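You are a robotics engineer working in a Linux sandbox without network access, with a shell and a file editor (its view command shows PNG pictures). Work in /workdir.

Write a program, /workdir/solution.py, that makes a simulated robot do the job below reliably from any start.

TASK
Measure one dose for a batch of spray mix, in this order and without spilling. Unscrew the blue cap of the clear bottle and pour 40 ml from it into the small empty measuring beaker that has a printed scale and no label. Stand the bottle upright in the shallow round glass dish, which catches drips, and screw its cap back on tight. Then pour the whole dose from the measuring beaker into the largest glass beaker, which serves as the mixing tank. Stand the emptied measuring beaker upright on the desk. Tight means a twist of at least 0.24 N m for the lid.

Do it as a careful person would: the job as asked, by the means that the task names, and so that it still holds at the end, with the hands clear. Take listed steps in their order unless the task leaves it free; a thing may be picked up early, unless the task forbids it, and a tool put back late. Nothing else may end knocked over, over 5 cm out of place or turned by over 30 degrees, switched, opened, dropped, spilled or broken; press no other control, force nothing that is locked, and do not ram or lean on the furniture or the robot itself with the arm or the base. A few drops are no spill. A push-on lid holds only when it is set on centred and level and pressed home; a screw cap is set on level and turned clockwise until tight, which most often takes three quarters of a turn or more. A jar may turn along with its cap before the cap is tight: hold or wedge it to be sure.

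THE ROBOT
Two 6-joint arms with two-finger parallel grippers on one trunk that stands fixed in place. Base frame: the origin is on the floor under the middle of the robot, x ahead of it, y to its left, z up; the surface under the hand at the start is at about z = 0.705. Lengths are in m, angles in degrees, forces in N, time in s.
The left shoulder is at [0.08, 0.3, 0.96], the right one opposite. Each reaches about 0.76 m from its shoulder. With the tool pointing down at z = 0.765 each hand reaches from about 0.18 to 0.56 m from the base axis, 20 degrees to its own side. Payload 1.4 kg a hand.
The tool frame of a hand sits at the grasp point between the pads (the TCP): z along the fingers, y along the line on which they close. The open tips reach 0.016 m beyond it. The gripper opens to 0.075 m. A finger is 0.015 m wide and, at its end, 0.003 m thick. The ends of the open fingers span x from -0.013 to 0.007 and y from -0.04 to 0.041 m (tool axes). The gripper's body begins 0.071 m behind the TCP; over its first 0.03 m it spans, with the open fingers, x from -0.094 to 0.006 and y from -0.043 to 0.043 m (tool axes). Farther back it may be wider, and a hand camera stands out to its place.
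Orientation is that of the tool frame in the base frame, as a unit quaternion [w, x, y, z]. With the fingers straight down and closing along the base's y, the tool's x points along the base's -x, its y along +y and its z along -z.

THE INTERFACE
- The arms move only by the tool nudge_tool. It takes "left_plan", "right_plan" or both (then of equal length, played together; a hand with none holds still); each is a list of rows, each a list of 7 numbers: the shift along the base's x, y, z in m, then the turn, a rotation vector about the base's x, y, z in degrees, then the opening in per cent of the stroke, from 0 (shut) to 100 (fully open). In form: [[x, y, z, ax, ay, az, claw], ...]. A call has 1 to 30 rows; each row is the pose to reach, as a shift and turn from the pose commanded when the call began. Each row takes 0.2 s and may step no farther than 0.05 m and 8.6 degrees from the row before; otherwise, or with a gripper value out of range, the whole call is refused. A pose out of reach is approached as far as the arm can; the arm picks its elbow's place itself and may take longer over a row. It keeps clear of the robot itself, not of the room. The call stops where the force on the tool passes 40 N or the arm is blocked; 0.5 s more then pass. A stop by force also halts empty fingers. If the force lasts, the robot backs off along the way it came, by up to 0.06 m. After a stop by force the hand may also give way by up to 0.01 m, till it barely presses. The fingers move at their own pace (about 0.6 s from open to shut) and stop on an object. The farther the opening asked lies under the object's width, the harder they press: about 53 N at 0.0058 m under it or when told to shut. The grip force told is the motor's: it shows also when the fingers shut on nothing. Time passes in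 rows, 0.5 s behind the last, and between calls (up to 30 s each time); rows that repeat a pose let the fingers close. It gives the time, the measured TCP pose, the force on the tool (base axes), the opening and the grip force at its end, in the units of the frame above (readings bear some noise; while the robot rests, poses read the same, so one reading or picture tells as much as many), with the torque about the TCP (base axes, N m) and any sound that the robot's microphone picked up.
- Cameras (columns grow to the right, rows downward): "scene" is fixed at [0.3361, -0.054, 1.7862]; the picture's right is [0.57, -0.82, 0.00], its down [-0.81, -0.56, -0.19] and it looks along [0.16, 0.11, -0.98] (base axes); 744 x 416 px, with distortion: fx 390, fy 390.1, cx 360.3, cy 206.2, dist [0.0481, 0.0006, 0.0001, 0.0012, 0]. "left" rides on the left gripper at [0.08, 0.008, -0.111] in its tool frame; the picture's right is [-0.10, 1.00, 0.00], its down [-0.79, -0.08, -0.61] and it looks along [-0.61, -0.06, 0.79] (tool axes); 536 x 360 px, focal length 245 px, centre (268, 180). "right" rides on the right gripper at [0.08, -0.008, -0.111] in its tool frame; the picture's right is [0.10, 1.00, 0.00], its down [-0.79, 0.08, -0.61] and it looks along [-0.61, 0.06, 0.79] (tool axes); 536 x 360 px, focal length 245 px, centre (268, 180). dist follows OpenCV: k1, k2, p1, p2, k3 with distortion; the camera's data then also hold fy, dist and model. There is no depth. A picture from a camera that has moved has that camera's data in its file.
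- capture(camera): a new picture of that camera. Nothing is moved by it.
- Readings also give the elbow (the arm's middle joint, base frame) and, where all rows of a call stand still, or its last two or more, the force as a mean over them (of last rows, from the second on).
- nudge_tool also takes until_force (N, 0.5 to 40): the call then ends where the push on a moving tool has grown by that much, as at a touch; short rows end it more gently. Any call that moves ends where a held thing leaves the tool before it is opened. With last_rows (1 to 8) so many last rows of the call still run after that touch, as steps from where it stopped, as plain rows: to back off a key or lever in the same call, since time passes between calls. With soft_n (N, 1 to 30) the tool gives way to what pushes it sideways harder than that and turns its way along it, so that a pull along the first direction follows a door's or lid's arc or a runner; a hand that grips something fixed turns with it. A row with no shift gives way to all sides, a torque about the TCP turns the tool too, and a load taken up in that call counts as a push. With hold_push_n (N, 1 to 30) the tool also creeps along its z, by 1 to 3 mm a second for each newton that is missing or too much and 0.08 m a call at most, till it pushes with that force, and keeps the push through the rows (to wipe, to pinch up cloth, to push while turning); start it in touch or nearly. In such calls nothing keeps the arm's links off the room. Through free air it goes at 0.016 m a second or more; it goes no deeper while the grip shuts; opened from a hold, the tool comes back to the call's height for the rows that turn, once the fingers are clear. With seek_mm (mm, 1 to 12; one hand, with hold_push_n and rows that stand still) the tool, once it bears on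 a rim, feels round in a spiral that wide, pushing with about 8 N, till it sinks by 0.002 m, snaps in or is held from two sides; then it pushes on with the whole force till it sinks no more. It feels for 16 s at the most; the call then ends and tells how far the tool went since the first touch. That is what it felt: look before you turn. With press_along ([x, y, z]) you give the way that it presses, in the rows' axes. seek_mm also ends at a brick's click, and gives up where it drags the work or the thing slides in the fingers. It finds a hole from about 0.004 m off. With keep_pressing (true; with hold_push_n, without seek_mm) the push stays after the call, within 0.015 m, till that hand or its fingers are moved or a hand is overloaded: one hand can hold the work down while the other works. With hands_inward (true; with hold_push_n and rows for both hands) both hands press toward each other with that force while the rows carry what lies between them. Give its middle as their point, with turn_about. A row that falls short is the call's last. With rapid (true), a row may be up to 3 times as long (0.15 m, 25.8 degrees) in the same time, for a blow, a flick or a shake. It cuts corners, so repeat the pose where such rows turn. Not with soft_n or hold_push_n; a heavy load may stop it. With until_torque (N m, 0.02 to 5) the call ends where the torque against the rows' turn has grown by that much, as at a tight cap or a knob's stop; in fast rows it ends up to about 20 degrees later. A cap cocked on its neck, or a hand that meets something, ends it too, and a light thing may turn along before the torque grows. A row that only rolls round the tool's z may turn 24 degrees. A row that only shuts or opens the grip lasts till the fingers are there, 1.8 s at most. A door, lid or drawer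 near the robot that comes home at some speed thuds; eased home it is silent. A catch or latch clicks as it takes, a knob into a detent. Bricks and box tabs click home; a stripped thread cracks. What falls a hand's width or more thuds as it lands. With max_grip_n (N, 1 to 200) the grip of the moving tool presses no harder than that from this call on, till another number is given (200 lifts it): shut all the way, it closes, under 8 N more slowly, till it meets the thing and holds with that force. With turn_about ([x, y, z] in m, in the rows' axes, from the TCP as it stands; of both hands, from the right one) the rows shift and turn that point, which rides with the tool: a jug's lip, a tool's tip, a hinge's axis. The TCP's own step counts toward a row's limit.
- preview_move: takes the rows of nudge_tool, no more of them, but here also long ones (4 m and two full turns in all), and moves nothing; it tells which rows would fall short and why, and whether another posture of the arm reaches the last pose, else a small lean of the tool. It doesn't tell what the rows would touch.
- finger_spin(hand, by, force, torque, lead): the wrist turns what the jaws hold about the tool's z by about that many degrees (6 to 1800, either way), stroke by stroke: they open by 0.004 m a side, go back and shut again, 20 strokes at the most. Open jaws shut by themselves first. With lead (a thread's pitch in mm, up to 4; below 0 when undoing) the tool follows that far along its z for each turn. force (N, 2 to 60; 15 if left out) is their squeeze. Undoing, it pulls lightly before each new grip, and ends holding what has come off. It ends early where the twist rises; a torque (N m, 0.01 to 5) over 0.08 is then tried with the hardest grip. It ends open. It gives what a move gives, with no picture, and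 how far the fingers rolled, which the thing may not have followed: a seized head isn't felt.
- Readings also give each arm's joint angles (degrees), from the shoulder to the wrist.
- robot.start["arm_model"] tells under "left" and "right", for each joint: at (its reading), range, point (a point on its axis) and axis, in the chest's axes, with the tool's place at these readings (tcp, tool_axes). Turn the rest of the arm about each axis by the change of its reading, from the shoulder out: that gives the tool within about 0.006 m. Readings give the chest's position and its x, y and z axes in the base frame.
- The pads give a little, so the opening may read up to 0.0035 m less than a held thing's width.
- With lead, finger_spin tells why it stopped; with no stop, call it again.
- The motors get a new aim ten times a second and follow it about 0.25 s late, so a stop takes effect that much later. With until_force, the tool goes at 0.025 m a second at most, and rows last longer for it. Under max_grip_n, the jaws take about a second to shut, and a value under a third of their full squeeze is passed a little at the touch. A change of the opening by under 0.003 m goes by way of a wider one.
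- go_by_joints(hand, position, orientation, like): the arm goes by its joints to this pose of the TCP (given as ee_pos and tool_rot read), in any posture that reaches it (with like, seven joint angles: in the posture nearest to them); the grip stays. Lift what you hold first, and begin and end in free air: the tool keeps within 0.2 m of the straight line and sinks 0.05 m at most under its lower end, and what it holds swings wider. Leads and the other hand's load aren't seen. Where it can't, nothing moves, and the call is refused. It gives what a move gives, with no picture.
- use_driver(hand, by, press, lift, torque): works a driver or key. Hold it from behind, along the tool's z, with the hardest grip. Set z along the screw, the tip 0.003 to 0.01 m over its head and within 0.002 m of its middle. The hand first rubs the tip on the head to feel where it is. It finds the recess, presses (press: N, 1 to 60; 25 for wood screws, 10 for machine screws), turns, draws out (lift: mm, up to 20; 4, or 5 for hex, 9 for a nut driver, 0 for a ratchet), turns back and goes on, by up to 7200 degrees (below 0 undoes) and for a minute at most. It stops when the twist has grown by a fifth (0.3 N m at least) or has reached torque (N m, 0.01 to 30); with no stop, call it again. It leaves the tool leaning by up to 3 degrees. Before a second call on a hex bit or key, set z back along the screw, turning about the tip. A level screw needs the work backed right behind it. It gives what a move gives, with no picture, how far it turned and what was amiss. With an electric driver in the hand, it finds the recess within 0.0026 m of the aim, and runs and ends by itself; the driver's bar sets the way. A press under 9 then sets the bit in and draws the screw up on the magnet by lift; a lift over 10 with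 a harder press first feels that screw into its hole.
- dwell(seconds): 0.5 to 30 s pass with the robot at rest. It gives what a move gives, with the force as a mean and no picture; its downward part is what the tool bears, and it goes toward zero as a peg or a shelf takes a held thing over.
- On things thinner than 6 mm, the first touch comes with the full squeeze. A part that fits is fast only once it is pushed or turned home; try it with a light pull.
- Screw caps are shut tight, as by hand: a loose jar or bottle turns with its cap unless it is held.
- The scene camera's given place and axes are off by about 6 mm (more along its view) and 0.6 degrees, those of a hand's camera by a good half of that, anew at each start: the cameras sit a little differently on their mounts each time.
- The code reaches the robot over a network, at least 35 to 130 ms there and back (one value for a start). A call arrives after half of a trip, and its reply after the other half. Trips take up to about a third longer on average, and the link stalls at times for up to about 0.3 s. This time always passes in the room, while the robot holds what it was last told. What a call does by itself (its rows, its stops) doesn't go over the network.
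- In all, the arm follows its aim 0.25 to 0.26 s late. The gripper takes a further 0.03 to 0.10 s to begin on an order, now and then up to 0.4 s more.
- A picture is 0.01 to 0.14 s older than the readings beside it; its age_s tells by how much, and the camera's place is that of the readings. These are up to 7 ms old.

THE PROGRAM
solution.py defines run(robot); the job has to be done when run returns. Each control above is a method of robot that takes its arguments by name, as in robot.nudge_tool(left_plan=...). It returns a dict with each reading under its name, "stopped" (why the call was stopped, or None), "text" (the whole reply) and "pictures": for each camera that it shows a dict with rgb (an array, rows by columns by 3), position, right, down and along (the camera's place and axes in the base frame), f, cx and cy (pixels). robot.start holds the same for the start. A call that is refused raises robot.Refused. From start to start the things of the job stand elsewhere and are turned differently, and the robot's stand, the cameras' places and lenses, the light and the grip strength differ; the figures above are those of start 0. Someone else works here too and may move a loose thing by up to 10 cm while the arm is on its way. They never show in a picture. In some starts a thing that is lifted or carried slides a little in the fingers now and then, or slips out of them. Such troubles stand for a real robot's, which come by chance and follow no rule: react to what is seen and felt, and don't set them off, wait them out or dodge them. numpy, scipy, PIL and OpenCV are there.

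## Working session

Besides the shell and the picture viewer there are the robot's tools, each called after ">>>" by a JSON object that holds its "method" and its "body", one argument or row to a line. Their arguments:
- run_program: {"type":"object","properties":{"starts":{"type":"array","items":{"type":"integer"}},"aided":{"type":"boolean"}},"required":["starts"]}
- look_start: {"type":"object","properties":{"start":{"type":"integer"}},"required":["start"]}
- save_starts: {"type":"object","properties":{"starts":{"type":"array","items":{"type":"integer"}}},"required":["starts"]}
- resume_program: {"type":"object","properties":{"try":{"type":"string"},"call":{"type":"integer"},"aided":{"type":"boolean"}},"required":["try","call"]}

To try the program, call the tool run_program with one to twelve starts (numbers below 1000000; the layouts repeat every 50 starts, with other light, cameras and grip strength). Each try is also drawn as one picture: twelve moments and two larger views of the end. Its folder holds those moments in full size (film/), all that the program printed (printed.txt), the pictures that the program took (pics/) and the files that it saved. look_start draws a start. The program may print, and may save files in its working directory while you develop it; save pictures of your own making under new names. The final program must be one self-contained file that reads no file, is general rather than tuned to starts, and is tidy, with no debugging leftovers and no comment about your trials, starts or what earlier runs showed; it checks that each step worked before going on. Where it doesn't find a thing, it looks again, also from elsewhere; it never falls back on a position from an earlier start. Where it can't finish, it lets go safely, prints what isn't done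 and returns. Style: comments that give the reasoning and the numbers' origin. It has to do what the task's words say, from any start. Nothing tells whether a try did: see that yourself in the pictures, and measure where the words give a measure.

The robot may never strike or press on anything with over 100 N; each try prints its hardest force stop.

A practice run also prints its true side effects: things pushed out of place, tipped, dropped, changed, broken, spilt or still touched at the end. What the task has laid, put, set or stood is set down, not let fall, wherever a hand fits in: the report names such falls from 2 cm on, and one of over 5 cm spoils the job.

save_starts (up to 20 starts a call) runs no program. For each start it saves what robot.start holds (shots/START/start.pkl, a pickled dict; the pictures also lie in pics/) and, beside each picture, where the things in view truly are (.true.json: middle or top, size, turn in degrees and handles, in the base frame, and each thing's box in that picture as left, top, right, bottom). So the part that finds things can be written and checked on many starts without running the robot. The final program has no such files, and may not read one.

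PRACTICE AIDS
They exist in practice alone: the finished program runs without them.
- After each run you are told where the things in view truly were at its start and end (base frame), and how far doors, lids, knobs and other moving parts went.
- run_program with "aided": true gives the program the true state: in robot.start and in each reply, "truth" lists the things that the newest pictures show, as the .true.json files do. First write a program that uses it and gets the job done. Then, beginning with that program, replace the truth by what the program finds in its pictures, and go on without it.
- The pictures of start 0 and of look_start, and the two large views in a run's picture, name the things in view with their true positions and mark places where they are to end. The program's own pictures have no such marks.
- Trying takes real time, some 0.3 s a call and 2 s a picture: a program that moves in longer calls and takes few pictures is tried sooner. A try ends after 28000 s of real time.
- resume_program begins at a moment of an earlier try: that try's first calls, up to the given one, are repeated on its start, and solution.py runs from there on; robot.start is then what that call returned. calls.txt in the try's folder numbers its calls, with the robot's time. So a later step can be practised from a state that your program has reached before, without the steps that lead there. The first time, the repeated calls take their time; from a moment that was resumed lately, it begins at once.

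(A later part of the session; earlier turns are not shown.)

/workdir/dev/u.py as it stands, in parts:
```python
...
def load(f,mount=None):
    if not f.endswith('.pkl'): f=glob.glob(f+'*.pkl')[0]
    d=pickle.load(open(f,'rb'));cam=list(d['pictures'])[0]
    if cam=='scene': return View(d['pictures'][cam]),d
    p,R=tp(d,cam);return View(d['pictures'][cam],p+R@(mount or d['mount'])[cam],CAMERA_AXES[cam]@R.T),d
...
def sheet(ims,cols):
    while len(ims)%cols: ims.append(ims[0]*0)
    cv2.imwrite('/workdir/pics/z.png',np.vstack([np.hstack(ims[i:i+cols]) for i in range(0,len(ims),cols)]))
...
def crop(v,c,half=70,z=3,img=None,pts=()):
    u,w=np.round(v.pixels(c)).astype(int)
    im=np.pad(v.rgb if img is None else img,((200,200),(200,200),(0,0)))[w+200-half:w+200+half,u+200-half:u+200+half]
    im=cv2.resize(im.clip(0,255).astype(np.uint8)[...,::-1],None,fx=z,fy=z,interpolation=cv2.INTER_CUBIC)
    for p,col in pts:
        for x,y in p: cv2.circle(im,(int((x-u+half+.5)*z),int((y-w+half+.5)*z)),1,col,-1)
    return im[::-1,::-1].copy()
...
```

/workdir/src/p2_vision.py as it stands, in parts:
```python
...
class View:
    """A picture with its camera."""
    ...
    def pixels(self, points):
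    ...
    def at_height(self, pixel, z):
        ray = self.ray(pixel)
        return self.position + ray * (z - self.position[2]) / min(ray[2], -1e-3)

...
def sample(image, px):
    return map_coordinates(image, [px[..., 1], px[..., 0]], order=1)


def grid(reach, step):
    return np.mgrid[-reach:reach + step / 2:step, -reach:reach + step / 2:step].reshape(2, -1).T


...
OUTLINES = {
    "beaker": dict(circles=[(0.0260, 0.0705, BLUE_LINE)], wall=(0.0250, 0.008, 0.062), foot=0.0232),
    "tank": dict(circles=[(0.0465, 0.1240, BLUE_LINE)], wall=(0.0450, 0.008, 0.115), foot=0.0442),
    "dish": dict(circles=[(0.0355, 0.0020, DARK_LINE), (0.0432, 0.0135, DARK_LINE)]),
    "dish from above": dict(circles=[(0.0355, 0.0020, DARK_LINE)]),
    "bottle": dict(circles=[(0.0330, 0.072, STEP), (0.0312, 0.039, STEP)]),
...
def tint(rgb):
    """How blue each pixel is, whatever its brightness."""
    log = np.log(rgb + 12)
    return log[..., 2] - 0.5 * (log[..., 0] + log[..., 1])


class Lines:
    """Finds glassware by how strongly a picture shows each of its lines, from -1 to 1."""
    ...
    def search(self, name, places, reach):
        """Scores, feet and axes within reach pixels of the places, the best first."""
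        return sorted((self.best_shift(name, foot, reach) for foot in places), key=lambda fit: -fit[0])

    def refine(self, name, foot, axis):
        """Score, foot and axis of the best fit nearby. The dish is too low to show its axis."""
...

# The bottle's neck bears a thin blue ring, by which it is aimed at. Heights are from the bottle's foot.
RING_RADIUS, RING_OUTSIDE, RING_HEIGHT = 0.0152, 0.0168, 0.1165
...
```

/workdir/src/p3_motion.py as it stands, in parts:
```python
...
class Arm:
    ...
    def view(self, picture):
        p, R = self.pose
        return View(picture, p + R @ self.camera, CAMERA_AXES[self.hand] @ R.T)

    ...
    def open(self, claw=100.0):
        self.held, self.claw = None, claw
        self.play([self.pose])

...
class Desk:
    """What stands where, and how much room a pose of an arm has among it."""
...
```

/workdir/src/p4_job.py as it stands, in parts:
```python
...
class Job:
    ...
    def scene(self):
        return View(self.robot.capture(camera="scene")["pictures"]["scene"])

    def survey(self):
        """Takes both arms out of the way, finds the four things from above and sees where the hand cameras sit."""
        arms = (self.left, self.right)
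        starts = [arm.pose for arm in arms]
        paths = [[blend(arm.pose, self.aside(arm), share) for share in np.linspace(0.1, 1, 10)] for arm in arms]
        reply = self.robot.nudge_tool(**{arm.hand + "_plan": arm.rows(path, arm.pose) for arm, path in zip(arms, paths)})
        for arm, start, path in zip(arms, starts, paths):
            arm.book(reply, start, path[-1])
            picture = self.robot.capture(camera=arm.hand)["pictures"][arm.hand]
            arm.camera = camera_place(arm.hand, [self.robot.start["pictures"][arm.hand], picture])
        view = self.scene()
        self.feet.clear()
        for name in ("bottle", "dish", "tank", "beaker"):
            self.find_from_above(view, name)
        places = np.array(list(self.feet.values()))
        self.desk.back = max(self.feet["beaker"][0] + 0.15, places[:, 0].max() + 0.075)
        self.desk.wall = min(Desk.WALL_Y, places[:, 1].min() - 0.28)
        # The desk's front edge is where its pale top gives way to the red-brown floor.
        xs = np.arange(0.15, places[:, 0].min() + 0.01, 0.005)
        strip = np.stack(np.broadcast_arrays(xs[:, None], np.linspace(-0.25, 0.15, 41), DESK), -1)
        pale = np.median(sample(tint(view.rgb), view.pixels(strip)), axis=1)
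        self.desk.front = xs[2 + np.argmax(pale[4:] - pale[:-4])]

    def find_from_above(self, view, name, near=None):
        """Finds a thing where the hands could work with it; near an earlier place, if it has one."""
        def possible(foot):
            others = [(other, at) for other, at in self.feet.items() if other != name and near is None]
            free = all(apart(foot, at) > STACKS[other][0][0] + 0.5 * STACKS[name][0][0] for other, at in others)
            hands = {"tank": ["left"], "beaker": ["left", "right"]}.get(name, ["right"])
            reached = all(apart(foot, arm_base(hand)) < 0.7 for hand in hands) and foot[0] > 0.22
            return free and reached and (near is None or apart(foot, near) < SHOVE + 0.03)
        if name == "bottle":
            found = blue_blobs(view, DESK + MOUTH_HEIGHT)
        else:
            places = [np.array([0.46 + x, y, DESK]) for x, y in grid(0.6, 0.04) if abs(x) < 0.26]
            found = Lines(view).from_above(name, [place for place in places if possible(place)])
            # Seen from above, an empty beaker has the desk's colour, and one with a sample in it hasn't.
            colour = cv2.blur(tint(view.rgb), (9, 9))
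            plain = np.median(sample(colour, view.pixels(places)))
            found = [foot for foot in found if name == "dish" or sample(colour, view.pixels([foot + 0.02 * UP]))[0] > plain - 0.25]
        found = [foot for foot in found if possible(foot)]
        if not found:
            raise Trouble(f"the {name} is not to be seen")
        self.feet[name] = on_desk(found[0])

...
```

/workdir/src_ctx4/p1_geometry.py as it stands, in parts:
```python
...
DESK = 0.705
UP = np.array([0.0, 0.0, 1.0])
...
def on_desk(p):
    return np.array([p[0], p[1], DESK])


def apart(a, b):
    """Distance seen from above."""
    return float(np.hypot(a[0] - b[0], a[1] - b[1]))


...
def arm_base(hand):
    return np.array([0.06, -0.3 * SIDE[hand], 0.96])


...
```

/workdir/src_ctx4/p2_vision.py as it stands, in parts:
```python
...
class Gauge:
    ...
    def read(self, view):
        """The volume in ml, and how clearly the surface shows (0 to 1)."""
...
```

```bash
        neck = self.feet["bottle"] + RING_HEIGHT * UP
        self.feet["bottle"] = right.set_plumb(Lines(view).bottle_axis(neck), neck) - RING_HEIGHT * UP
        for height in (0.135, 0.105, BOTTLE_GRIP_HEIGHT):
            right.settle(self.bottle_grip(heading, height), 0.002, 2, 0.015)
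            neck = self.see_neck(right.look(), 0.015)
            if neck is None:
                raise Trouble("the bottle is not under the right hand")
            self.feet["bottle"] = neck - RING_HEIGHT * UP
        right.settle(self.bottle_grip(heading), 0.003, 2)
        right.shut_on("bottle", self.feet["bottle"])
        self.check_bottle_in_hand(standing=True)

    def check_bottle_in_hand(self, standing=False):
        """Sees where the neck is in the hand. A bottle that slid in the air is taken to have turned between the pads."""
        right, held = self.right, self.right.held
        self.feet["bottle"] = right.held_point()
        neck = self.see_neck(right.look(), 0.03) if self.capped else \
            fit_ring(right.look(), right.held_point(RING_HEIGHT), 0.025, right.pose[1] @ held.axis)
        if neck is None:
            raise Trouble("the bottle's neck does not show in the right hand")
        p, R = right.pose
        if not standing:
            pads = held.foot - (held.foot @ held.axis) * held.axis
            held.axis = unit((neck - p) @ R - pads)
        held.foot = (neck - p) @ R - RING_HEIGHT * held.axis
        self.feet["bottle"] = right.held_point()

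    def straighten_bottle(self):
        """Sliding and twisting tip the bottle a little; let go for a moment, it stands straight again."""
        right = self.right
        self.feet["bottle"] = right.held_point()
        right.relax(0.004)
        right.open()
        right.shut_on("bottle", self.feet["bottle"])
        self.check_bottle_in_hand(standing=True)

    # ------------------------------------------------------------------------------------------- the cap

    @staticmethod
    def cap_grip(cap, heading):
        return cap + CAP_GRIP_RISE * UP, tool_frame(heading, CAP_LEAN)

    @staticmethod
    def slide_stops(start, end, count):
        """Feet and headings along a straight way; the fingers keep their angle to the arm's bearing."""
        offsets = [heading - bearing("right", foot) for foot, heading in (start, end)]
        feet = start[0] + np.linspace(0, 1, count + 1)[1:, None] * flat(end[0] - start[0])
        return [(foot, bearing("right", foot) + offset) for foot, offset in zip(feet, np.linspace(*offsets, count + 1)[1:])]

    def plan_station(self):
        """A spot near the dish that both hands work at well; with the bottle in it, one that it can be slid to.

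        The cap goes back on best where it came off, as the arms' errors are then the same.
        """
        left, right, desk = self.left, self.right, self.desk
        here, dish = on_desk(right.held_point()), on_desk(self.feet["dish"])
        usual = self.station[0] if self.station else here
        posts = desk.posts(ignore=["dish"] if self.in_dish else [])
        options, plans = [], {}
        for spot in [usual, here] + [np.array([0.44 + x, y - 0.1, DESK]) for x, y in grid(0.28, 0.02)]:
            reach = apart(spot, arm_base("left"))
            if reach < 0.66 and (spot is here or desk.front + 0.06 < spot[0] < desk.back - 0.06):
                dislike = 0.03 * apart(spot, dish) + 0.15 * max(0.0, reach - 0.57) + 0.004 * (apart(spot, usual) > 0.005)
                options.append((dislike, spot))

        def room(spot):
            way = here + np.linspace(0.1, 1, 10)[:, None] * (spot - here) if self.in_dish else spot[None]
            gap = gap_to_posts(np.c_[way, np.full(len(way), STACKS["dish"][0][0])], posts)
            if gap < 0.012:
                return gap - 0.012
            best = -1.0
            for offset in (68, 58, 80):
                end = spot, bearing("right", spot) + offset
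                stops = self.slide_stops((here, right.heading), end, 3) if self.in_dish else [end]
                poses = [right.held.standing(*stop) for stop in stops]
                holding = min(gap, desk.room(right, poses, posts, NOTHING))
                for sweep in (-45, -25, -65) if holding > max(0.0, best) + 0.003 else ():
                    first = bearing("left", spot) + sweep
                    cap = spot + (RING_HEIGHT + CAP_TIGHT) * UP
                    strokes = [self.cap_grip(cap, first + CAP_STROKE * k / 2) for k in range(3)]
                    value = min(holding, 0.005 + desk.room(left, strokes + [raised(strokes[2], 0.05)], posts,
                                                           desk.balls(right, poses[-1])[0], 0.055))
                    if value > best + 0.003:
                        best, plans[tuple(spot)] = value, (*end, first)
                    if best > 0.027:
                        return best
            return best
        spot = roomiest(options, room)
        if spot is None:
            raise Trouble("there is no spot at which both hands can work on the cap")
        self.station = plans[tuple(spot)]

    def see_cap(self, near, radius):
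        view = self.left.look()
        for shape in (CAP_ALONE, CAP_WITH_RING):
            cap = fit_cap(view, near, radius, shape)
            if cap is not None:
                return cap
        raise Trouble("the left hand's camera does not find the cap")

    def grip_cap(self, near, heading):
        """Shuts the left hand, which stands round the cap, on it."""
        cap = self.see_cap(near, 0.015)
        self.left.settle(self.cap_grip(cap, heading), 0.002, 2)
        self.left.shut_on("cap", cap - 0.008 * UP)

    def reach_for_cap(self, heading):
        left, cap = self.left, self.right.held_point(RING_HEIGHT + CAP_TIGHT)
        before = self.cap_grip(cap + 0.035 * (UP - toward(heading)), heading)
        self.desk.travel(left, before)
        left.settle(before, 0.003, 2)
        left.wait(0.9)
        cap = self.see_cap(cap, 0.04)
        left.settle(self.cap_grip(cap, heading), 0.003, 2)
        self.grip_cap(cap, heading)

    def twist(self, angle, end, pace=7.5, **options):
        """Turns the left hand about the upright while its TCP goes to end; tells whether that was stopped."""
        p, R = self.left.pose
        shares = np.linspace(0, 1, int(np.ceil(abs(angle) / pace)) + 1)[1:]
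        return self.left.play([(p + share * (end - p), turn(UP, share * angle) @ R) for share in shares], **options)

    def regrip_cap(self, heading):
        left = self.left
        left.open(CAP_CLAW)
        self.twist(heading - left.heading, left.pose[0], 8.4)
        self.grip_cap(left.pose[0] - CAP_GRIP_RISE * UP, heading)

    def see_ring(self, near, radius):
        return fit_ring(self.left.look(), near, radius, under_cap=True)

    def uncap(self):
        right = self.right
        if not self.capped:
            return
        self.take_bottle()
        self.plan_station()
        spot, heading, first = self.station
        if apart(spot, right.held_point()) > 0.005 or abs(heading - right.heading) > 6:
            self.carry(right, spot, heading)
            self.put_down(right)
            self.straighten_bottle()
        self.reach_for_cap(first)
        self.unscrew(first)

    def unscrew(self, first):
        """Every stroke ends where the first began, so that the bottle is not drawn aside little by little."""
        left = self.left
        home = left.pose[0]
        for stroke in range(1, 13):
            self.twist(CAP_STROKE, np.r_[home[:2], left.pose[0][2] + 0.0005])
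            # The thread runs for three quarters of a turn or more. From then on a light pull shows if it is free.
            if stroke * CAP_STROKE >= 300 and self.pull_cap():
                return
            self.regrip_cap(first)
        raise Trouble("the cap does not come off")

    def pull_cap(self):
        left = self.left
        ring = self.see_ring(left.held_point(0.008 - CAP_LOOSE), 0.012)
        if ring is None:
            return False
        p, R = left.pose
        seat = (ring - p) @ R
        left.shift(0.03 * UP, 0.008)
        ring = self.see_ring(ring, 0.015)
        if ring is None or (seat - (ring - left.pose[0]) @ left.pose[1]) @ (UP @ R) < 0.005:
            left.shift(-0.03 * UP, 0.01)
            return False
        self.capped, self.seat = False, (seat, R)
        left.held = Held("cap", (p, R), p + R @ seat + (CAP_LOOSE - 0.008) * UP)
        left.settle((p + 0.03 * UP, R), 0.004, 2)
        left.shift(0.02 * UP - 0.04 * toward(left.heading), 0.025)
        return True

    def seat_cap(self):
        """Lowers the cap in short steps, each aimed anew: joints that keep moving one way have no backlash."""
        left, (seat, R) = self.left, self.seat
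        R = turn(UP, self.station[2] + CAP_STROKE - azimuth_of(R[:, 2])) @ R
        ring = self.right.held_point(RING_HEIGHT)

        def off_seat(radius):
            """The shift of the hand that would put the cap where it rested on the neck."""
            nonlocal ring
            ring = self.see_ring(ring, radius)
            if ring is None:
                raise Trouble("the left hand's camera does not find the bottle's neck")
            return ring - left.pose[0] - left.pose[1] @ seat
        above = ring + 0.045 * UP - R @ seat, R
        self.desk.travel(left, above)
        # Range is what a camera judges worst, so further tries aim a little short and a little long.
        for bias in (0.0, 0.0, 0.002, -0.002):
            left.settle(above, 0.004, 2)
            left.wait(0.9)
            for _ in range(12):
                miss = off_seat(0.035)
                across, height = flat(miss) + bias * toward(left.heading), -miss[2]
                # The cap's skirt meets the neck 9 mm above its seat.
                if height < 0.0135 and np.linalg.norm(across) < 0.0012:
                    break
                down = np.clip(height - 0.011 - 1.5 * max(0.0, np.linalg.norm(across) - 0.002), 0.0, 0.008)
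                left.play([(left.pose[0] + across - down * UP, R)])
            above = raised(left.pose, 0.025)
            left.shift(-(height + 0.004) * UP, 0.004)
            if -off_seat(0.015)[2] < 0.003:
                return
            left.play([left.pose] * 3, may_stop=True, hold_push_n=5, seek_mm=4, press_along=[0, 0, -1])
            if -off_seat(0.015)[2] < 0.003:
                return
        left.settle(above, 0.004, 2)
        raise Trouble("the cap does not go over the neck")

    def screw_tight(self, heading):
        """Tight is where a second grip, too, meets the torque at once."""
        left, right = self.left, self.right
        home, stopped = left.pose[0], False
        for _ in range(13):
            before, stopped_before = left.heading - right.heading, stopped
            stopped = self.twist(-CAP_STROKE, np.r_[home[:2], left.pose[0][2] - 0.0015], 7.5 if self.screwed < 170 else 4.0,
                                 may_stop=True, until_torque=CAP_TORQUE)
            turned = before - (left.heading - right.heading)
            self.screwed += turned
            if stopped and stopped_before and turned < 22:
                return
            self.regrip_cap(heading)
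        raise Trouble("the cap turns without getting tight")

    def recap(self):
        left = self.left
        self.take_bottle()
        self.plan_station()
        spot, heading, first = self.station
        self.slide_dish(spot, heading)
        self.straighten_bottle()
        if left.held:
            self.seat_cap()
            self.capped, self.screwed = True, 0.0
        else:
            self.reach_for_cap(first + CAP_STROKE)
        self.screw_tight(first + CAP_STROKE)
        if self.screwed < 200:  # the thread is longer than that
            self.regrip_cap(first)
            self.unscrew(first)
            raise Trouble("the cap jammed on the neck and was taken off again")
        left.open()
        self.withdraw(left, "bottle")

    # ------------------------------------------------------------------------------------------ the dish

    def stand_in_dish(self):
        right, desk = self.right, self.desk
        if self.in_dish:
            return
        self.take_bottle()

        def plan():
            dish, posts = on_desk(self.feet["dish"]), desk.posts(ignore=["dish"])
            heading = roomiest(self.bottle_headings(dish), lambda h: desk.room(
                right, [right.held.standing(dish + z * UP, h) for z in (DISH_FLOOR, CARRY_HEIGHT)], posts, NOTHING))
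            if heading is None:
                return None
            # Short of the dish the camera has it in view beside the bottle.
            posts, other = desk.posts(), desk.other_arm(right)
            options = [(0.0001 * abs(side) + 0.05 * abs(z - 0.05),
                        right.held.standing(dish - 0.09 * toward(heading + side) + z * UP, heading))
                       for side in range(-90, 91, 30) for z in (0.05, 0.1)]
            pose = roomiest(options, lambda pose: desk.room(right, [pose], posts, other))
            return None if pose is None else (pose, heading)
        self.raise_load(right)
        (_, heading), _, _ = self.approach(right, "dish", plan, lambda view: self.see_glass(view, "dish"))
        self.check_bottle_in_hand()
        for _ in range(2):
            # The bottle has 9 mm to spare on each side; the dish shows through it as long as it hangs above.
            above = right.held.standing(self.feet["dish"] + 0.03 * UP, heading)
            desk.travel(right, above)
            right.settle(above, 0.003, 2)
            seen = self.see_glass(right.look(), "dish", 0.02)
            if seen is None:
                raise Trouble("the dish is not under the bottle")
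            self.feet["dish"] = seen[0]
            if apart(seen[0], right.held_point()) < 0.008:
                break
        right.settle(right.held.standing(self.feet["dish"] + 0.025 * UP, heading), 0.002, 2)
        self.put_down(right, self.feet["dish"][2] + DISH_FLOOR)
        self.in_dish, self.dish_home = True, (right.held_point(), right.heading)

    def slide_dish(self, spot, heading):
        """Slides the bottle, which takes its dish along and turns it. It bears on the desk only lightly."""
        right = self.right
        start = right.held_point(), right.heading
        count = int(np.ceil(max(apart(spot, start[0]) / 0.07, abs(heading - start[1]) / 20, 1)))
        stops = self.slide_stops(start, (spot, heading), count)
        for stop in stops + stops[-1:]:
            p, R = right.held.standing(*stop)
            p[2] = right.pose[0][2] + np.clip(right.pose[0][2] - right.aim[0][2], -0.02, 0.02) - 0.002
            right.follow([(p, R)], 0.01, 4.0)
            self.feet["dish"] = self.feet["bottle"] = right.held_point()

    def return_dish(self):
        right = self.right
        self.take_bottle()
        self.desk.travel(self.left, self.aside(self.left))
        self.straighten_bottle()
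        self.slide_dish(*self.dish_home)
        self.let_go(right)
        self.desk.travel(right, self.aside(right))
        self.find_from_above(self.scene(), "bottle", self.dish_home[0])
        if apart(self.feet["bottle"], self.dish_home[0]) > 0.04:
            raise Trouble("the bottle is not where the dish belongs")

    # ------------------------------------------------------------------------------------------ the dose

    def plan_pour(self):
        """Where the left camera sees both the neck and the liquid, and how the right hand tips the bottle."""
        left, right, desk = self.left, self.right, self.desk
        foot = on_desk(self.feet["beaker"])
        rim, posts, beside = foot + Gauge.RIM_HEIGHT * UP, desk.posts(), desk.posts(ignore=["beaker"])
        wanted = np.vstack([circle(rim, UP, 0.032, 6), circle(foot, UP, 0.028, 6), rim + 0.055 * UP])
        # From 35 degrees above, the desk is the liquid's background; from close by, a millilitre is most of a pixel.
        views = []
        for azimuth, elevation, distance, sidelong, lean in itertools.product(
                range(0, 181, 15), (36, 29, 44), (0.17, 0.2, 0.24), (-45, -30, 0, 30, 45), (25, 40, 55)):
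            camera = foot + 0.025 * UP + distance * turn(toward(azimuth - 90), elevation) @ toward(azimuth)
            R = tool_frame(azimuth + 180 + sidelong, lean)
            pose = camera - R @ left.camera, R
            if in_plain_view("left", *pose, wanted):
                sight = np.vstack([camera + np.linspace(0.1, 0.8, 6)[:, None] * (end - camera) for end in (foot, rim)])
                behind = np.c_[foot - np.outer([0.04, 0.08], toward(azimuth)), [0.025, 0.025]]
                dislike = 0.0004 * abs(elevation - 36) + 0.1 * (distance - 0.17) + 0.005 * (gap_to_posts(behind, beside) < 0)
                views.append((dislike, azimuth, pose, np.c_[sight, np.full(12, 0.015)]))
        plans = {}

        def room(way):
            azimuth, heading = way
            poses = [bottle_tipped(right.held, rim, heading, azimuth, tilt) for tilt in (98, 85, 70, 50, 25, 0)]
            gap = desk.room(right, poses, posts, NOTHING, load_posts=beside)
            if gap < 0.004:
                return gap
            sweep, pouring = desk.other_arm(left, poses), desk.balls(right, poses[1])[0]

            def view_room(view):
                return min(desk.room(left, [view[0]], posts, sweep), gap_to_posts(view[1], beside) + 0.02,
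                           gap_to_balls(view[1], pouring) + 0.02)
            # The ring is fitted best from within 65 degrees of its axis.
            view = roomiest([(dislike + 0.0001 * abs(azimuth - 45 - at), (pose, sight))
                             for dislike, at, pose, sight in views if abs(azimuth - at) < 70], view_room)
            if view is None:
                return -1.0
            plans[way] = view[0], heading, azimuth
            return min(gap, view_room(view))
        ahead = bearing("right", foot)
        way = roomiest([(0.00015 * (abs(offset - 100) + abs(between - 35)), (ahead + offset, ahead + offset - between))
                        for offset in (100, 85, 115, 70, 130, 55) for between in (35, 20, 50)], room, enough=0.025)
        return plans.get(way)

    def pour_dose(self):
        left, right = self.left, self.right
        self.take_bottle()
        seen = []

        def see(view):
            """At long reach the camera's reading leans by degrees; turned back by them, the beaker is where it truly is."""
            found = self.see_glass(view, "beaker")
            if found is None:
                return None
            seen[:] = found[0] + Gauge.RIM_HEIGHT * UP, found[1]
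            return on_desk(view.position + swing(seen[1], UP) @ (seen[0] - view.position)), UP
        (_, heading, azimuth), _, _ = self.approach(left, "beaker", self.plan_pour, see)
        pour = Pour(left, right, heading, azimuth, self.feet["beaker"] + Gauge.RIM_HEIGHT * UP, *seen)
        self.raise_load(right)
        self.desk.travel(right, pour.pose(0))
        self.check_bottle_in_hand()
        try:
            self.dose = pour.meter()
        finally:
            if right.held:
                pour.tip_to(0)
        print(f"The measuring beaker holds {self.dose:.1f} ml.")

    # ------------------------------------------------------------------------------------------ the tank

    @staticmethod
    def beaker_tipped(held, rim, heading, azimuth, tilt):
        """The lip stays inside the tank's near rim, as low as the beaker's own wall allows."""
        wall = min(0.072 * np.cos(np.radians(tilt)), 0.034 / np.tan(np.radians(max(tilt, 1))))
        lip = rim + (0.024 + max(0.0, wall)) * UP - 0.014 * toward(azimuth)
        return held.pouring(lip, heading, azimuth, tilt, 0.072, 0.025)

    def plan_emptying(self, held):
        """A pose that shows the tank, the heading and the azimuth to tip toward, and the room that this has."""
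        left, desk, foot = self.left, self.desk, on_desk(self.feet["tank"])
        rim, posts, other = foot + TANK_HEIGHT * UP, desk.posts(ignore=["beaker"]), desk.other_arm(left)
        beside = desk.posts(ignore=["beaker", "tank"])

        def room(way):
            poses = [self.beaker_tipped(held, rim, *way, tilt) for tilt in (120, 105, 85, 60, 30, 0)]
            return desk.room(left, poses, posts, other, WIDTHS["beaker"], held, beside)
        # Tipped partly forward, the beaker pours clear of the lower finger.
        ahead = bearing("left", foot)
        way = roomiest([(0.00002 * abs(offset) + 0.0001 * abs(abs(between) - 35), (ahead + offset, ahead + offset + between))
                        for offset in range(-90, 91, 15) for between in (-35, 35, -20, 20, -50, 50)], room, enough=0.02)
        if way is None:
            return None
        # The camera looks level. Tipped forward by 25 degrees, far from spilling, it has the tank below and beside the beaker.
        wanted, options = np.vstack([circle(rim, UP, 0.05, 8), foot + 0.04 * UP]), []
        for turned, sidelong, distance, elevation in itertools.product(
                range(-75, 76, 15), (-28, 28), (0.22, 0.19, 0.26), (36, 44, 29)):
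            heading = way[0] + turned
            R = turn(toward(heading + 90), 25) @ held.standing(foot, heading)[1]
            camera = rim - distance * turn(toward(heading + sidelong + 90), elevation) @ toward(heading + sidelong)
            pose = camera - R @ left.camera, R
            if in_plain_view("left", *pose, wanted):
                options.append((0.00008 * abs(turned) + 0.1 * abs(distance - 0.22) + 0.0004 * abs(elevation - 36), pose))
        pose = roomiest(options, lambda pose: desk.room(left, [pose], posts, other, WIDTHS["beaker"], held))
        return None if pose is None else (pose, *way, room(way))

    def beaker_grip(self, heading, back=0.0, up=0.0):
        return (self.feet["beaker"] + (BEAKER_GRIP_HEIGHT + up) * UP + (0.003 - back) * toward(heading),
                tool_frame(heading, BEAKER_LEAN))

    def take_beaker(self):
        left, desk = self.left, self.desk
        if left.held:
            return

        def plan():
            posts, other = desk.posts(ignore=["beaker"]), desk.other_arm(left)
            ahead = bearing("left", self.feet["beaker"])
            heading = roomiest([(0.00005 * abs(offset), ahead + offset) for offset in range(-90, 91, 10)], lambda h: desk.room(
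                left, [self.beaker_grip(h, *by) for by in ((0, 0), (0.015, 0.03), (0.05, 0.08))], posts, other, STROKE))
            return None if heading is None else (self.beaker_grip(heading, 0.05, 0.08), heading)
        (_, heading), _, axis = self.approach(left, "beaker", plan, lambda view: self.see_glass(view, "beaker"))
        self.feet["beaker"] = left.set_plumb(axis, self.feet["beaker"] + Gauge.RIM_HEIGHT * UP) - Gauge.RIM_HEIGHT * UP
        left.settle(self.beaker_grip(heading, 0.015, 0.03), 0.003, 2, 0.015)
        seen = self.see_glass(left.look(), "beaker", 0.015)
        if seen is None:
            raise Trouble("the measuring beaker is not before the left hand")
        self.feet["beaker"] = seen[0]
        left.settle(self.beaker_grip(heading), 0.002, 3, 0.012)
        left.shut_on("beaker", self.feet["beaker"], max_grip_n=30)  # thin glass
        self.beaker_home = self.feet["beaker"], left.heading

    def empty_beaker(self):
        left = self.left
        self.take_beaker()
        self.raise_load(left)
        (_, heading, azimuth, _), _, _ = self.approach(left, "tank", lambda: self.plan_emptying(left.held),
                                                       lambda view: self.see_glass(view, "tank"))

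        def tipped(*tilts):
            return [self.beaker_tipped(left.held, self.feet["tank"] + TANK_HEIGHT * UP, heading, azimuth, tilt) for tilt in tilts]
        self.desk.travel(left, *tipped(20))
        left.settle(*tipped(20), 0.004, 2)
        self.see_glass(left.look(), "tank", 0.02)
        left.follow(tipped(30, 40, 45), 0.02, 7.0)
        left.settle(*tipped(45), 0.004, 2)
        seen = self.see_glass(left.look(), "tank", 0.02)
        if seen is not None:
            self.feet["tank"] = seen[0]
        # 40 ml reach the lip at about 65 degrees and are out by 95; the rest drains the last drops.
        left.follow(tipped(*range(50, 96, 5)), 0.02, 3.5)
        left.follow(tipped(*range(100, 121, 5)), 0.02, 6.0)
        left.wait(2.0)
        left.follow(tipped(*range(110, -1, -10)), 0.03, 8.0)

    def stand_beaker(self):
        left = self.left
        if left.held:
            self.carry(left, *self.beaker_home)
            self.put_down(left, self.beaker_home[0][2])
            self.let_go(left)
        left.settle(self.beaker_grip(self.beaker_home[1], 0.05, 0.08), 0.01, 1)
        view = left.look()
        seen = self.see_glass(view, "beaker", 0.03)
        self.desk.travel(left, self.aside(left))
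        if seen is None:
            self.find_from_above(self.scene(), "beaker", self.feet["beaker"])
        elif (Gauge(view, seen[0] + Gauge.RIM_HEIGHT * UP, seen[1]).volume() or 0.0) > 8:
            self.empty_beaker()
            raise Trouble("the measuring beaker was not empty")

    # ------------------------------------------------------------------------------------------- trouble

    def recover(self, trouble):
        """Brings the hands back to where a step can begin anew."""
        if isinstance(trouble, Slipped) and trouble.name != "cap":
            self.feet[trouble.name] = on_desk(trouble.arm.lost_at)
        for arm in (self.left, self.right):
            if arm.held and arm.held.name == "cap" and self.capped:
                arm.held = None
            if not arm.held and arm.pose[0][2] < DESK + 0.18:
                arm.open()
                self.withdraw(arm, min(self.feet, key=lambda name: apart(self.feet[name], arm.pose[0]) - STACKS[name][-1][1] / 9))

    def set_aside(self, arm):
        """Stands what a hand holds on the nearest free spot of the desk, unless it stands already, and lets go."""
        desk, here = self.desk, arm.held_point()
        if here[2] > DESK + 0.02:
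            posts, other, offset = desk.posts(), desk.other_arm(arm), BOTTLE_OFFSET if arm is self.right else 0.0
            spots = [np.array([x, y, DESK]) for x in np.arange(desk.front + 0.06, desk.back - 0.06, 0.03) for y in np.arange(-0.4, 0.4, 0.03)]
            options = [(0.05 * apart(spot, here), (spot, bearing(arm.hand, spot) + offset)) for spot in spots]
            place = roomiest(options, lambda place: desk.room(arm, [arm.held.standing(*place)], posts, other), least=0.0)
            if place is None:
                raise Trouble(f"there is no free spot for the {arm.held.name}")
            self.carry(arm, *place)
            self.put_down(arm)
        self.let_go(arm)

    def attempt(self, name, step, tries=3):
        """Tells whether the step was done."""
        for _ in range(tries):
            try:
                step()
                return True
            except (Trouble, self.robot.Refused) as trouble:
                print(f"While trying to {name}: {trouble}")
                try:
                    self.recover(trouble)
                except (Trouble, self.robot.Refused) as further:
                    print(f"While drawing back: {further}")
        return False

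    def give_up(self):
        for arm in (self.right, self.left):
            self.attempt(f"free the {arm.hand} hand", lambda: arm.held and self.set_aside(arm))


def run(robot):
    job = Job(robot)
    steps = [("find the things", job.survey),
             ("unscrew the cap", job.uncap),
             ("pour 40 ml into the measuring beaker", job.pour_dose),
             ("stand the bottle in the dish", job.stand_in_dish),
             ("screw the cap on tight", job.recap),
             ("slide the dish back to its place", job.return_dish),
             ("pour the dose into the tank", job.empty_beaker),
             ("stand the measuring beaker on the desk", job.stand_beaker)]
    while steps and job.attempt(*steps[0]):
        steps.pop(0)
    if steps:
        job.give_up()
    print("Not done: " + "; ".join(name for name, _ in steps) + "." if steps else "The job is done.")
EOF
python - <<'EOF'
s=open('/workdir/src/p2_vision.py').read()
a='''    def bottle_axis(self, neck):'''
s=s.replace(a,'''    def from_above(self, name, places):
        """The feet of all that looks like the thing to the scene camera within 25 mm of the places, the likeliest first."""
        look, least = ("dish from above", 0.42) if name == "dish" else (name, 0.22)
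        height, view = OUTLINES[look]["circles"][0][1], self.view
        fits = self.search(look, places, int(np.ceil(0.025 * view.scale(np.array([0.45, 0.0, DESK])))))
        return [view.at_height(view.pixels(foot + height * axis), DESK + height) - height * UP
                for score, foot, axis in fits if score > least]

'''+a)
open('/workdir/src/p2_vision.py','w').write(s)
EOF
cd /workdir/dev; sed -i 's#cat src/p1\*.py src/p2\*.py src/p3\*.py src/p4\*.py#cat src/p1_*.py src/p2_*.py src/p3_*.py src/p3b_*.py src/p4_*.py#' mk.sh
cat > sc.py <<'EOF'
import sys,pickle,time
for _f in ('p1_geometry','p2_vision','p3_motion','p3b_dose','p4_job'): exec(compile(open('/workdir/src/%s.py'%_f).read(),_f,'exec'))
S=pickle.load(open('/workdir/dev/scenes.pk','rb'))
_s=Lines.search;LAST={}
def search(self,name,places,reach):
    o=_s(self,name,places,reach);LAST[name.split()[0]]=o;return o
Lines.search=search
for name,pic,T in S:
    j=Job.__new__(Job);j.feet={};v=View(pic);out=[];t=time.time()
    for k in ('bottle','dish','tank','beaker'):
        try:
            j.find_from_above(v,k);e=apart(j.feet[k],T[k])*1000
            sc='' if k=='bottle' else ' %.2f/%.2f'%(max([s for s,f,a in LAST[k] if apart(f,T[k])<.035]+[0]),max(s for s,f,a in LAST[k] if apart(f,T[k])>.05))
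            out.append('%s %.0f%s%s'%(k[:2],e,sc,' BAD' if e>30 else ''))
        except Trouble: out.append(k+' NONE')
    print(name[-12:],*out,'%.1fs'%(time.time()-t),sep=' | ')
EOF
python sc.py
```

```text
s0 | bo 1 | di 2 0.63/0.24 | ta 1 0.44/0.22 | be 1 0.37/0.29 | 0.5s
s1 | bo 14 | dish NONE | ta 9 0.46/0.19 | be 14 0.40/0.31 | 0.4s
s2 | bo 15 | di 16 0.63/0.30 | ta 13 0.45/0.21 | be 15 0.44/0.28 | 0.4s
s3 | bo 23 | di 24 0.63/0.23 | ta 20 0.41/0.34 | be 23 0.40/0.30 | 0.4s
s4 | bo 16 | di 21 0.69/0.20 | ta 14 0.52/0.21 | be 17 0.40/0.24 | 0.4s
s5 | bo 6 | di 11 0.54/0.23 | ta 7 0.47/0.20 | be 7 0.48/0.22 | 0.4s
s6 | bo 14 | dish NONE | ta 15 0.37/0.26 | be 14 0.38/0.36 | 0.4s
s7 | bo 7 | di 6 0.58/0.19 | tank NONE | be 5 0.47/0.28 | 0.4s
s8 | bo 12 | di 16 0.47/0.24 | ta 10 0.46/0.21 | be 12 0.43/0.29 | 0.4s
s9 | bottle NONE | di 9 0.60/0.20 | ta 6 0.49/0.21 | be 9 0.49/0.37 | 0.4s
s10 | bo 10 | di 9 0.64/0.18 | ta 5 0.48/0.21 | be 8 0.52/0.26 | 0.4s
s11 | bo 8 | di 7 0.67/0.19 | ta 2 0.47/0.29 | be 3 0.41/0.22 | 0.4s
s12 | bo 4 | di 11 0.69/0.21 | ta 12 0.34/0.22 | be 11 0.49/0.25 | 0.4s
s13 | bo 27 | di 20 0.55/0.30 | ta 192 0.14/0.30 BAD | be 19 0.42/0.31 | 0.4s
s14 | bo 17 | di 15 0.67/0.20 | ta 16 0.54/0.19 | be 16 0.37/0.25 | 0.4s
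s15 | bo 17 | di 16 0.61/0.23 | ta 15 0.50/0.20 | be 16 0.47/0.23 | 0.4s
s16 | bo 15 | di 18 0.69/0.21 | ta 21 0.51/0.23 | be 19 0.48/0.26 | 0.4s
s17 | bo 16 | di 13 0.64/0.32 | ta 290 0.23/0.28 BAD | be 11 0.46/0.31 | 0.4s
s18 | bo 9 | di 10 0.61/0.26 | ta 8 0.47/0.32 | be 5 0.39/0.28 | 0.4s
s19 | bo 6 | di 10 0.64/0.21 | ta 7 0.45/0.33 | be 8 0.46/0.32 | 0.4s
009_start52 | bo 13 | di 14 0.68/0.19 | ta 11 0.49/0.25 | be 12 0.47/0.27 | 0.4s
009_start55 | bo 4 | di 4 0.65/0.25 | ta 2 0.39/0.32 | be 3 0.42/0.27 | 0.4s
009_start58 | bo 9 | di 9 0.61/0.22 | ta 8 0.51/0.20 | be 218 0.35/0.45 BAD | 0.4s
009_start59 | bo 12 | di 10 0.61/0.24 | ta 10 0.47/0.33 | be 10 0.40/0.28 | 0.4s
009_start62 | bo 12 | di 13 0.50/0.25 | ta 16 0.50/0.27 | be 15 0.53/0.30 | 0.4s
009_start64 | bo 14 | di 11 0.66/0.16 | ta 10 0.45/0.19 | be 11 0.48/0.31 | 0.5s
009_start65 | bo 13 | di 10 0.63/0.18 | ta 7 0.50/0.27 | be 9 0.48/0.27 | 0.4s
009_start67 | bo 11 | di 15 0.62/0.23 | ta 13 0.34/0.28 | be 12 0.43/0.35 | 0.4s
009_start68 | bo 18 | di 19 0.62/0.25 | ta 12 0.48/0.37 | be 15 0.45/0.30 | 0.4s
009_start69 | bo 7 | di 7 0.68/0.24 | ta 14 0.49/0.30 | be 10 0.44/0.26 | 0.4s
010_start0 | bo 1 | di 2 0.64/0.23 | ta 1 0.47/0.28 | be 1 0.38/0.27 | 0.4s
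010_start7 | bo 7 | di 6 0.65/0.17 | ta 6 0.42/0.22 | be 5 0.46/0.24 | 0.5s
010_start12 | bo 6 | di 11 0.69/0.19 | ta 12 0.57/0.21 | be 11 0.50/0.25 | 0.5s
010_start18 | bo 8 | di 10 0.61/0.24 | ta 8 0.51/0.32 | be 10 0.38/0.30 | 0.5s
```

```bash
cd /workdir/dev; cat > sc2.py <<'EOF'
from u import *
S=pickle.load(open('/workdir/dev/scenes.pk','rb'))
ims=[]
for name,pic,T in S[20:]:
    v=View(pic);L=Lines(v);places=[np.array([0.46+x,y,DESK]) for x,y in grid(.6,.04) if abs(x)<.26]
    colour=cv2.blur(tint(v.rgb),(9,9));plain=np.median(sample(colour,v.pixels(places)));out=[]
    for k in ('beaker','tank'):
        hands={'tank':['left']}.get(k,['left','right'])
        pl=[p for p in places if all(apart(p,arm_base(h))<.7 for h in hands) and p[0]>.22]
        fits=[]
        for s,f,a in L.search(k,pl,9):
            if all(apart(f,g[1])>.03 for g in fits) and len(fits)<5: fits.append((s,f,a))
        res=[]
        for s,f,a in fits:
            s2,f2,a2=L.refine(k,f,a);h=OUTLINES[k]['circles'][0][1];ft=v.at_height(v.pixels(f2+h*a2),DESK+h)
            res.append((apart(ft,T[k])<.035,s,s2,sample(colour,v.pixels([on_desk(ft)+.02*UP]))[0]-plain,f2[2]-DESK,ft))
        t=[r for r in res if r[0]][:1];f=sorted([r for r in res if not r[0]],key=lambda r:-r[2])[:1]
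        out+=['%s %.2f>%.2f c%.2f z%.0f'%(('T' if r[0] else 'f'),r[1],r[2],r[3],r[4]*1000) for r in t+f]
        if k=='beaker': ims+=[crop(v,r[5],24,2) for r in t+f]
    print(name[-8:],*out,sep=' | ')
sheet(ims,14)
EOF
python sc2.py
```

```text
_start52 | T 0.47>0.57 c0.00 z42 | f 0.37>0.46 c0.04 z42 | T 0.49>0.54 c0.00 z-6 | f 0.23>0.28 c-0.00 z-84
_start55 | T 0.42>0.45 c0.02 z40 | f 0.35>0.40 c0.04 z137 | T 0.39>0.45 c0.00 z-9 | f 0.32>0.38 c-0.05 z25
_start58 | T 0.35>0.48 c0.02 z42 | f 0.45>0.68 c-0.22 z-160 | T 0.51>0.56 c-0.02 z-9 | f 0.20>0.29 c0.04 z17
_start59 | T 0.40>0.47 c0.02 z59 | f 0.43>0.49 c0.04 z29 | T 0.47>0.51 c0.01 z-3 | f 0.33>0.35 c-0.05 z5
_start62 | T 0.53>0.54 c0.01 z32 | f 0.30>0.34 c-0.02 z-34 | T 0.50>0.54 c0.00 z-3 | f 0.27>0.35 c-0.00 z26
_start64 | T 0.48>0.56 c0.01 z41 | f 0.31>0.62 c-0.11 z-196 | T 0.45>0.56 c-0.00 z-9 | f 0.25>0.28 c0.00 z-11
_start65 | T 0.46>0.51 c0.02 z34 | f 0.25>0.31 c-0.59 z-40 | T 0.50>0.55 c0.02 z-16 | f 0.26>0.31 c-0.24 z-22
_start67 | T 0.43>0.48 c0.02 z50 | f 0.35>0.64 c-0.19 z-205 | T 0.34>0.39 c0.00 z-23 | f 0.28>0.34 c-0.09 z-12
_start68 | T 0.45>0.50 c0.02 z35 | f 0.38>0.40 c0.06 z2 | T 0.48>0.54 c0.03 z-19 | f 0.37>0.39 c-0.04 z-10
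_start69 | T 0.44>0.48 c0.02 z70 | f 0.32>0.46 c0.05 z146 | T 0.49>0.52 c0.01 z4 | f 0.30>0.33 c-0.09 z-54
0_start0 | T 0.38>0.43 c0.01 z45 | f 0.27>0.39 c-0.45 z-235 | T 0.47>0.51 c0.01 z-5 | f 0.28>0.37 c0.01 z-52
0_start7 | T 0.42>0.56 c0.00 z54 | f 0.34>0.42 c0.05 z90 | T 0.35>0.48 c-0.00 z-30 | f 0.20>0.22 c-0.54 z-6
_start12 | T 0.50>0.60 c0.01 z49 | f 0.20>0.34 c-0.32 z77 | T 0.45>0.62 c0.00 z-6 | f 0.24>0.29 c0.01 z-38
_start18 | T 0.38>0.46 c0.03 z38 | f 0.30>0.36 c-0.06 z-88 | T 0.52>0.55 c0.02 z-28 | f 0.31>0.36 c0.01 z-37
```

View /workdir/pics/z.png

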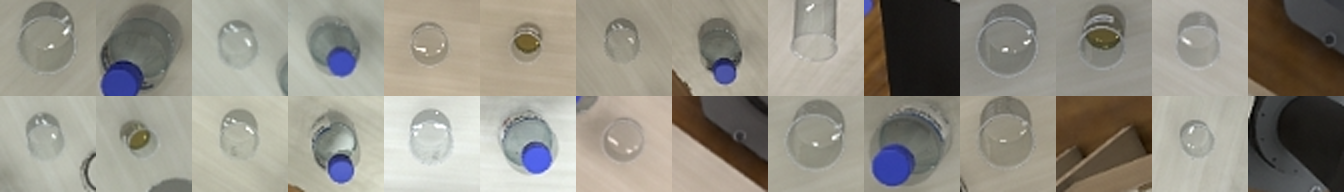

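```bash
cd /workdir/dev; sed -i "s/if k=='beaker': ims+=\[crop(v,r\[5\],24,2)/if k=='tank': ims+=[crop(v,r[5]+.05*UP,48,1)/" sc2.py; python sc2.py >/dev/null; python - <<'EOF'
import pickle
L=pickle.load(open('/workdir/dev/lay.pk','rb'))
for s in (0,5,9):
    print({k:(v['centre'],v['size']) for k,v in L[s].items() if 'beaker' in k or 'disc' in k})
print(set(k for s in L for k in (L[s] if isinstance(L,dict) else s)))
EOF
```

```text
{'one hundred millilitre beaker': ([0.45, -0.02, 0.741], [0.056, 0.053, 0.072]), 'large beaker': ([0.352, 0.159, 0.768], [0.094, 0.09, 0.125]), 'blank data disc': ([0.66, -0.25, 0.706], [0.12, 0.12, 0.002]), 'solvent beaker': ([0.63, 0.52, 0.741], [0.056, 0.053, 0.072])}
{'one hundred millilitre beaker': ([0.5, -0.02, 0.741], [0.056, 0.053, 0.072]), 'large beaker': ([0.529, 0.263, 0.768], [0.094, 0.09, 0.125]), 'blank data disc': ([0.71, -0.25, 0.706], [0.12, 0.12, 0.002]), 'solvent beaker': ([0.68, 0.52, 0.741], [0.056, 0.053, 0.072])}
{'one hundred millilitre beaker': ([0.5, -0.07, 0.741], [0.056, 0.053, 0.072]), 'large beaker': ([0.414, 0.041, 0.768], [0.094, 0.09, 0.125]), 'blank data disc': ([0.71, -0.3, 0.706], [0.12, 0.12, 0.002]), 'solvent beaker': ([0.68, 0.47, 0.741], [0.056, 0.053, 0.072]), 'extract beaker': ([0.71, -0.15, 0.735], [0.046, 0.044, 0.06])}
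{'sample vial', 'blank data disc', 'white bench wipe', 'petri dish', 'one hundred millilitre beaker', 'extract beaker', 'large beaker', 'white chromatograph oven door', 'working methanol bottle', 'vial rack of the day', 'white-capped blank vial', 'solvent beaker', 'preparation desk', 'red-capped sample vial', 'lid', 'green-capped standard vial'}
```

View /workdir/pics/z.png

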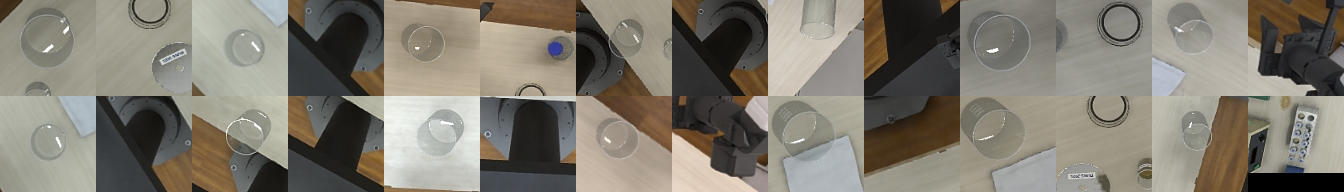

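```bash
cd /workdir; python - <<'EOF'
s=open('src/p4_job.py').read()
def rep(a,b):
    global s
    assert s.count(a)==1,(s.count(a),a)
    s=s.replace(a,b)
rep('''        view = self.scene()
        self.feet.clear()
''','''        view = self.scene()
        self.desk.front = front_edge(view)
        self.feet.clear()
''')
rep('''        # The desk's front edge is where its pale top gives way to the red-brown floor.
        xs = np.arange(0.15, places[:, 0].min() + 0.01, 0.005)
        strip = np.stack(np.broadcast_arrays(xs[:, None], np.linspace(-0.25, 0.15, 41), DESK), -1)
        pale = np.median(sample(tint(view.rgb), view.pixels(strip)), axis=1)
        self.desk.front = xs[2 + np.argmax(pale[4:] - pale[:-4])]
''','')
rep("for hand in hands) and foot[0] > 0.22","for hand in hands) and foot[0] > self.desk.front - 0.005")
rep('''            colour = cv2.blur(tint(view.rgb), (9, 9))
            plain = np.median(sample(colour, view.pixels(places)))
            found = [foot for foot in found if name == "dish" or sample(colour, view.pixels([foot + 0.02 * UP]))[0] > plain - 0.25]
''','''            colour = cv2.blur(tint(view.rgb), (5, 5))
            plain = np.median(sample(colour, view.pixels([place for place in places if place[0] > self.desk.front])))
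            found = [foot for foot in found if name != "beaker" or
                     sample(colour, view.pixels([foot, foot + 0.015 * UP, foot + 0.03 * UP])).min() > plain - 0.1]
''')
open('src/p4_job.py','w').write(s)
s=open('src/p2_vision.py').read()
rep('''# The bottle's neck bears''','''def front_edge(view):
    """Where the desk's pale top gives way to the brown floor and the dark robot, in the scene camera's picture."""
    xs = np.arange(0.15, 0.45, 0.005)
    strip = np.stack(np.broadcast_arrays(xs[:, None], np.linspace(-0.25, 0.15, 41), DESK), -1)
    pale = np.median(sample(view.rgb[..., 2], view.pixels(strip)), axis=1)
    return xs[1 + np.argmax(pale[2:] - pale[:-2])]


# The bottle's neck bears''')
open('src/p2_vision.py','w').write(s)
s=open('dev/sc.py').read()
s=s.replace("out=[];t=time.time()","t=time.time();j.desk=Desk({});j.desk.front=front_edge(v);out=['fr %.0f'%(1000*(j.desk.front-T['beaker'][0]+.15))]")
s=s.replace("    print(name[-12:]","    if 'v' in sys.argv or any('BAD' in o or 'NONE' in o for o in out) or abs(float(out[0][3:]))>20: print(name[-12:]")
open('dev/sc.py','w').write(s)
EOF
cd dev; python sc.py v | tail -14; python sc.py
```

```text
009_start52 | fr 10 | bo 13 | di 14 0.68/0.15 | ta 11 0.49/0.18 | be 12 0.47/0.21 | 0.3s
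009_start55 | fr -5 | bo 4 | di 4 0.65/0.25 | ta 2 0.39/0.16 | be 3 0.42/0.22 | 0.3s
009_start58 | fr -5 | bo 9 | di 9 0.61/0.22 | ta 8 0.51/0.20 | be 11 0.35/0.45 | 0.4s
009_start59 | fr -10 | bo 12 | di 10 0.61/0.24 | ta 10 0.47/0.25 | be 10 0.40/0.26 | 0.3s
009_start62 | fr 10 | bo 12 | di 13 0.50/0.16 | ta 16 0.50/0.25 | be 15 0.53/0.24 | 0.3s
009_start64 | fr -15 | bo 14 | di 11 0.66/0.16 | ta 10 0.45/0.19 | be 11 0.48/0.31 | 0.4s
009_start65 | fr -25 | bo 13 | di 10 0.63/0.18 | ta 7 0.50/0.17 | be 9 0.48/0.20 | 0.3s
009_start67 | fr -10 | bo 11 | di 15 0.62/0.23 | ta 13 0.34/0.18 | be 12 0.43/0.35 | 0.3s
009_start68 | fr 15 | bo 18 | di 19 0.62/0.22 | ta 12 0.48/0.21 | be 15 0.45/0.23 | 0.3s
009_start69 | fr -10 | bo 7 | di 7 0.68/0.24 | ta 14 0.49/0.20 | be 10 0.44/0.26 | 0.4s
010_start0 | fr 0 | bo 1 | di 2 0.64/0.23 | ta 1 0.47/0.22 | be 1 0.38/0.27 | 0.3s
010_start7 | fr -5 | bo 7 | di 6 0.65/0.15 | ta 6 0.42/0.21 | be 5 0.46/0.23 | 0.4s
010_start12 | fr 10 | bo 6 | di 11 0.69/0.19 | ta 12 0.57/0.19 | be 11 0.50/0.25 | 0.3s
010_start18 | fr -10 | bo 8 | di 10 0.61/0.22 | ta 8 0.51/0.31 | be 10 0.38/0.28 | 0.3s
s1 | fr -10 | bo 14 | dish NONE | ta 9 0.46/0.19 | be 14 0.40/0.31 | 0.4s
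s3 | fr 25 | bo 23 | di 24 0.63/0.23 | ta 20 0.41/0.26 | be 23 0.40/0.26 | 0.3s
s6 | fr -10 | bo 14 | dish NONE | ta 15 0.37/0.24 | be 14 0.38/0.36 | 0.3s
s7 | fr -5 | bo 7 | di 6 0.58/0.19 | tank NONE | be 5 0.47/0.24 | 0.4s
s9 | fr 5 | bottle NONE | di 9 0.60/0.20 | ta 6 0.49/0.20 | be 9 0.49/0.37 | 0.3s
s13 | fr 10 | bo 27 | di 20 0.55/0.30 | tank NONE | be 19 0.42/0.31 | 0.3s
009_start65 | fr -25 | bo 13 | di 10 0.63/0.18 | ta 7 0.50/0.17 | be 9 0.48/0.20 | 0.4s
```

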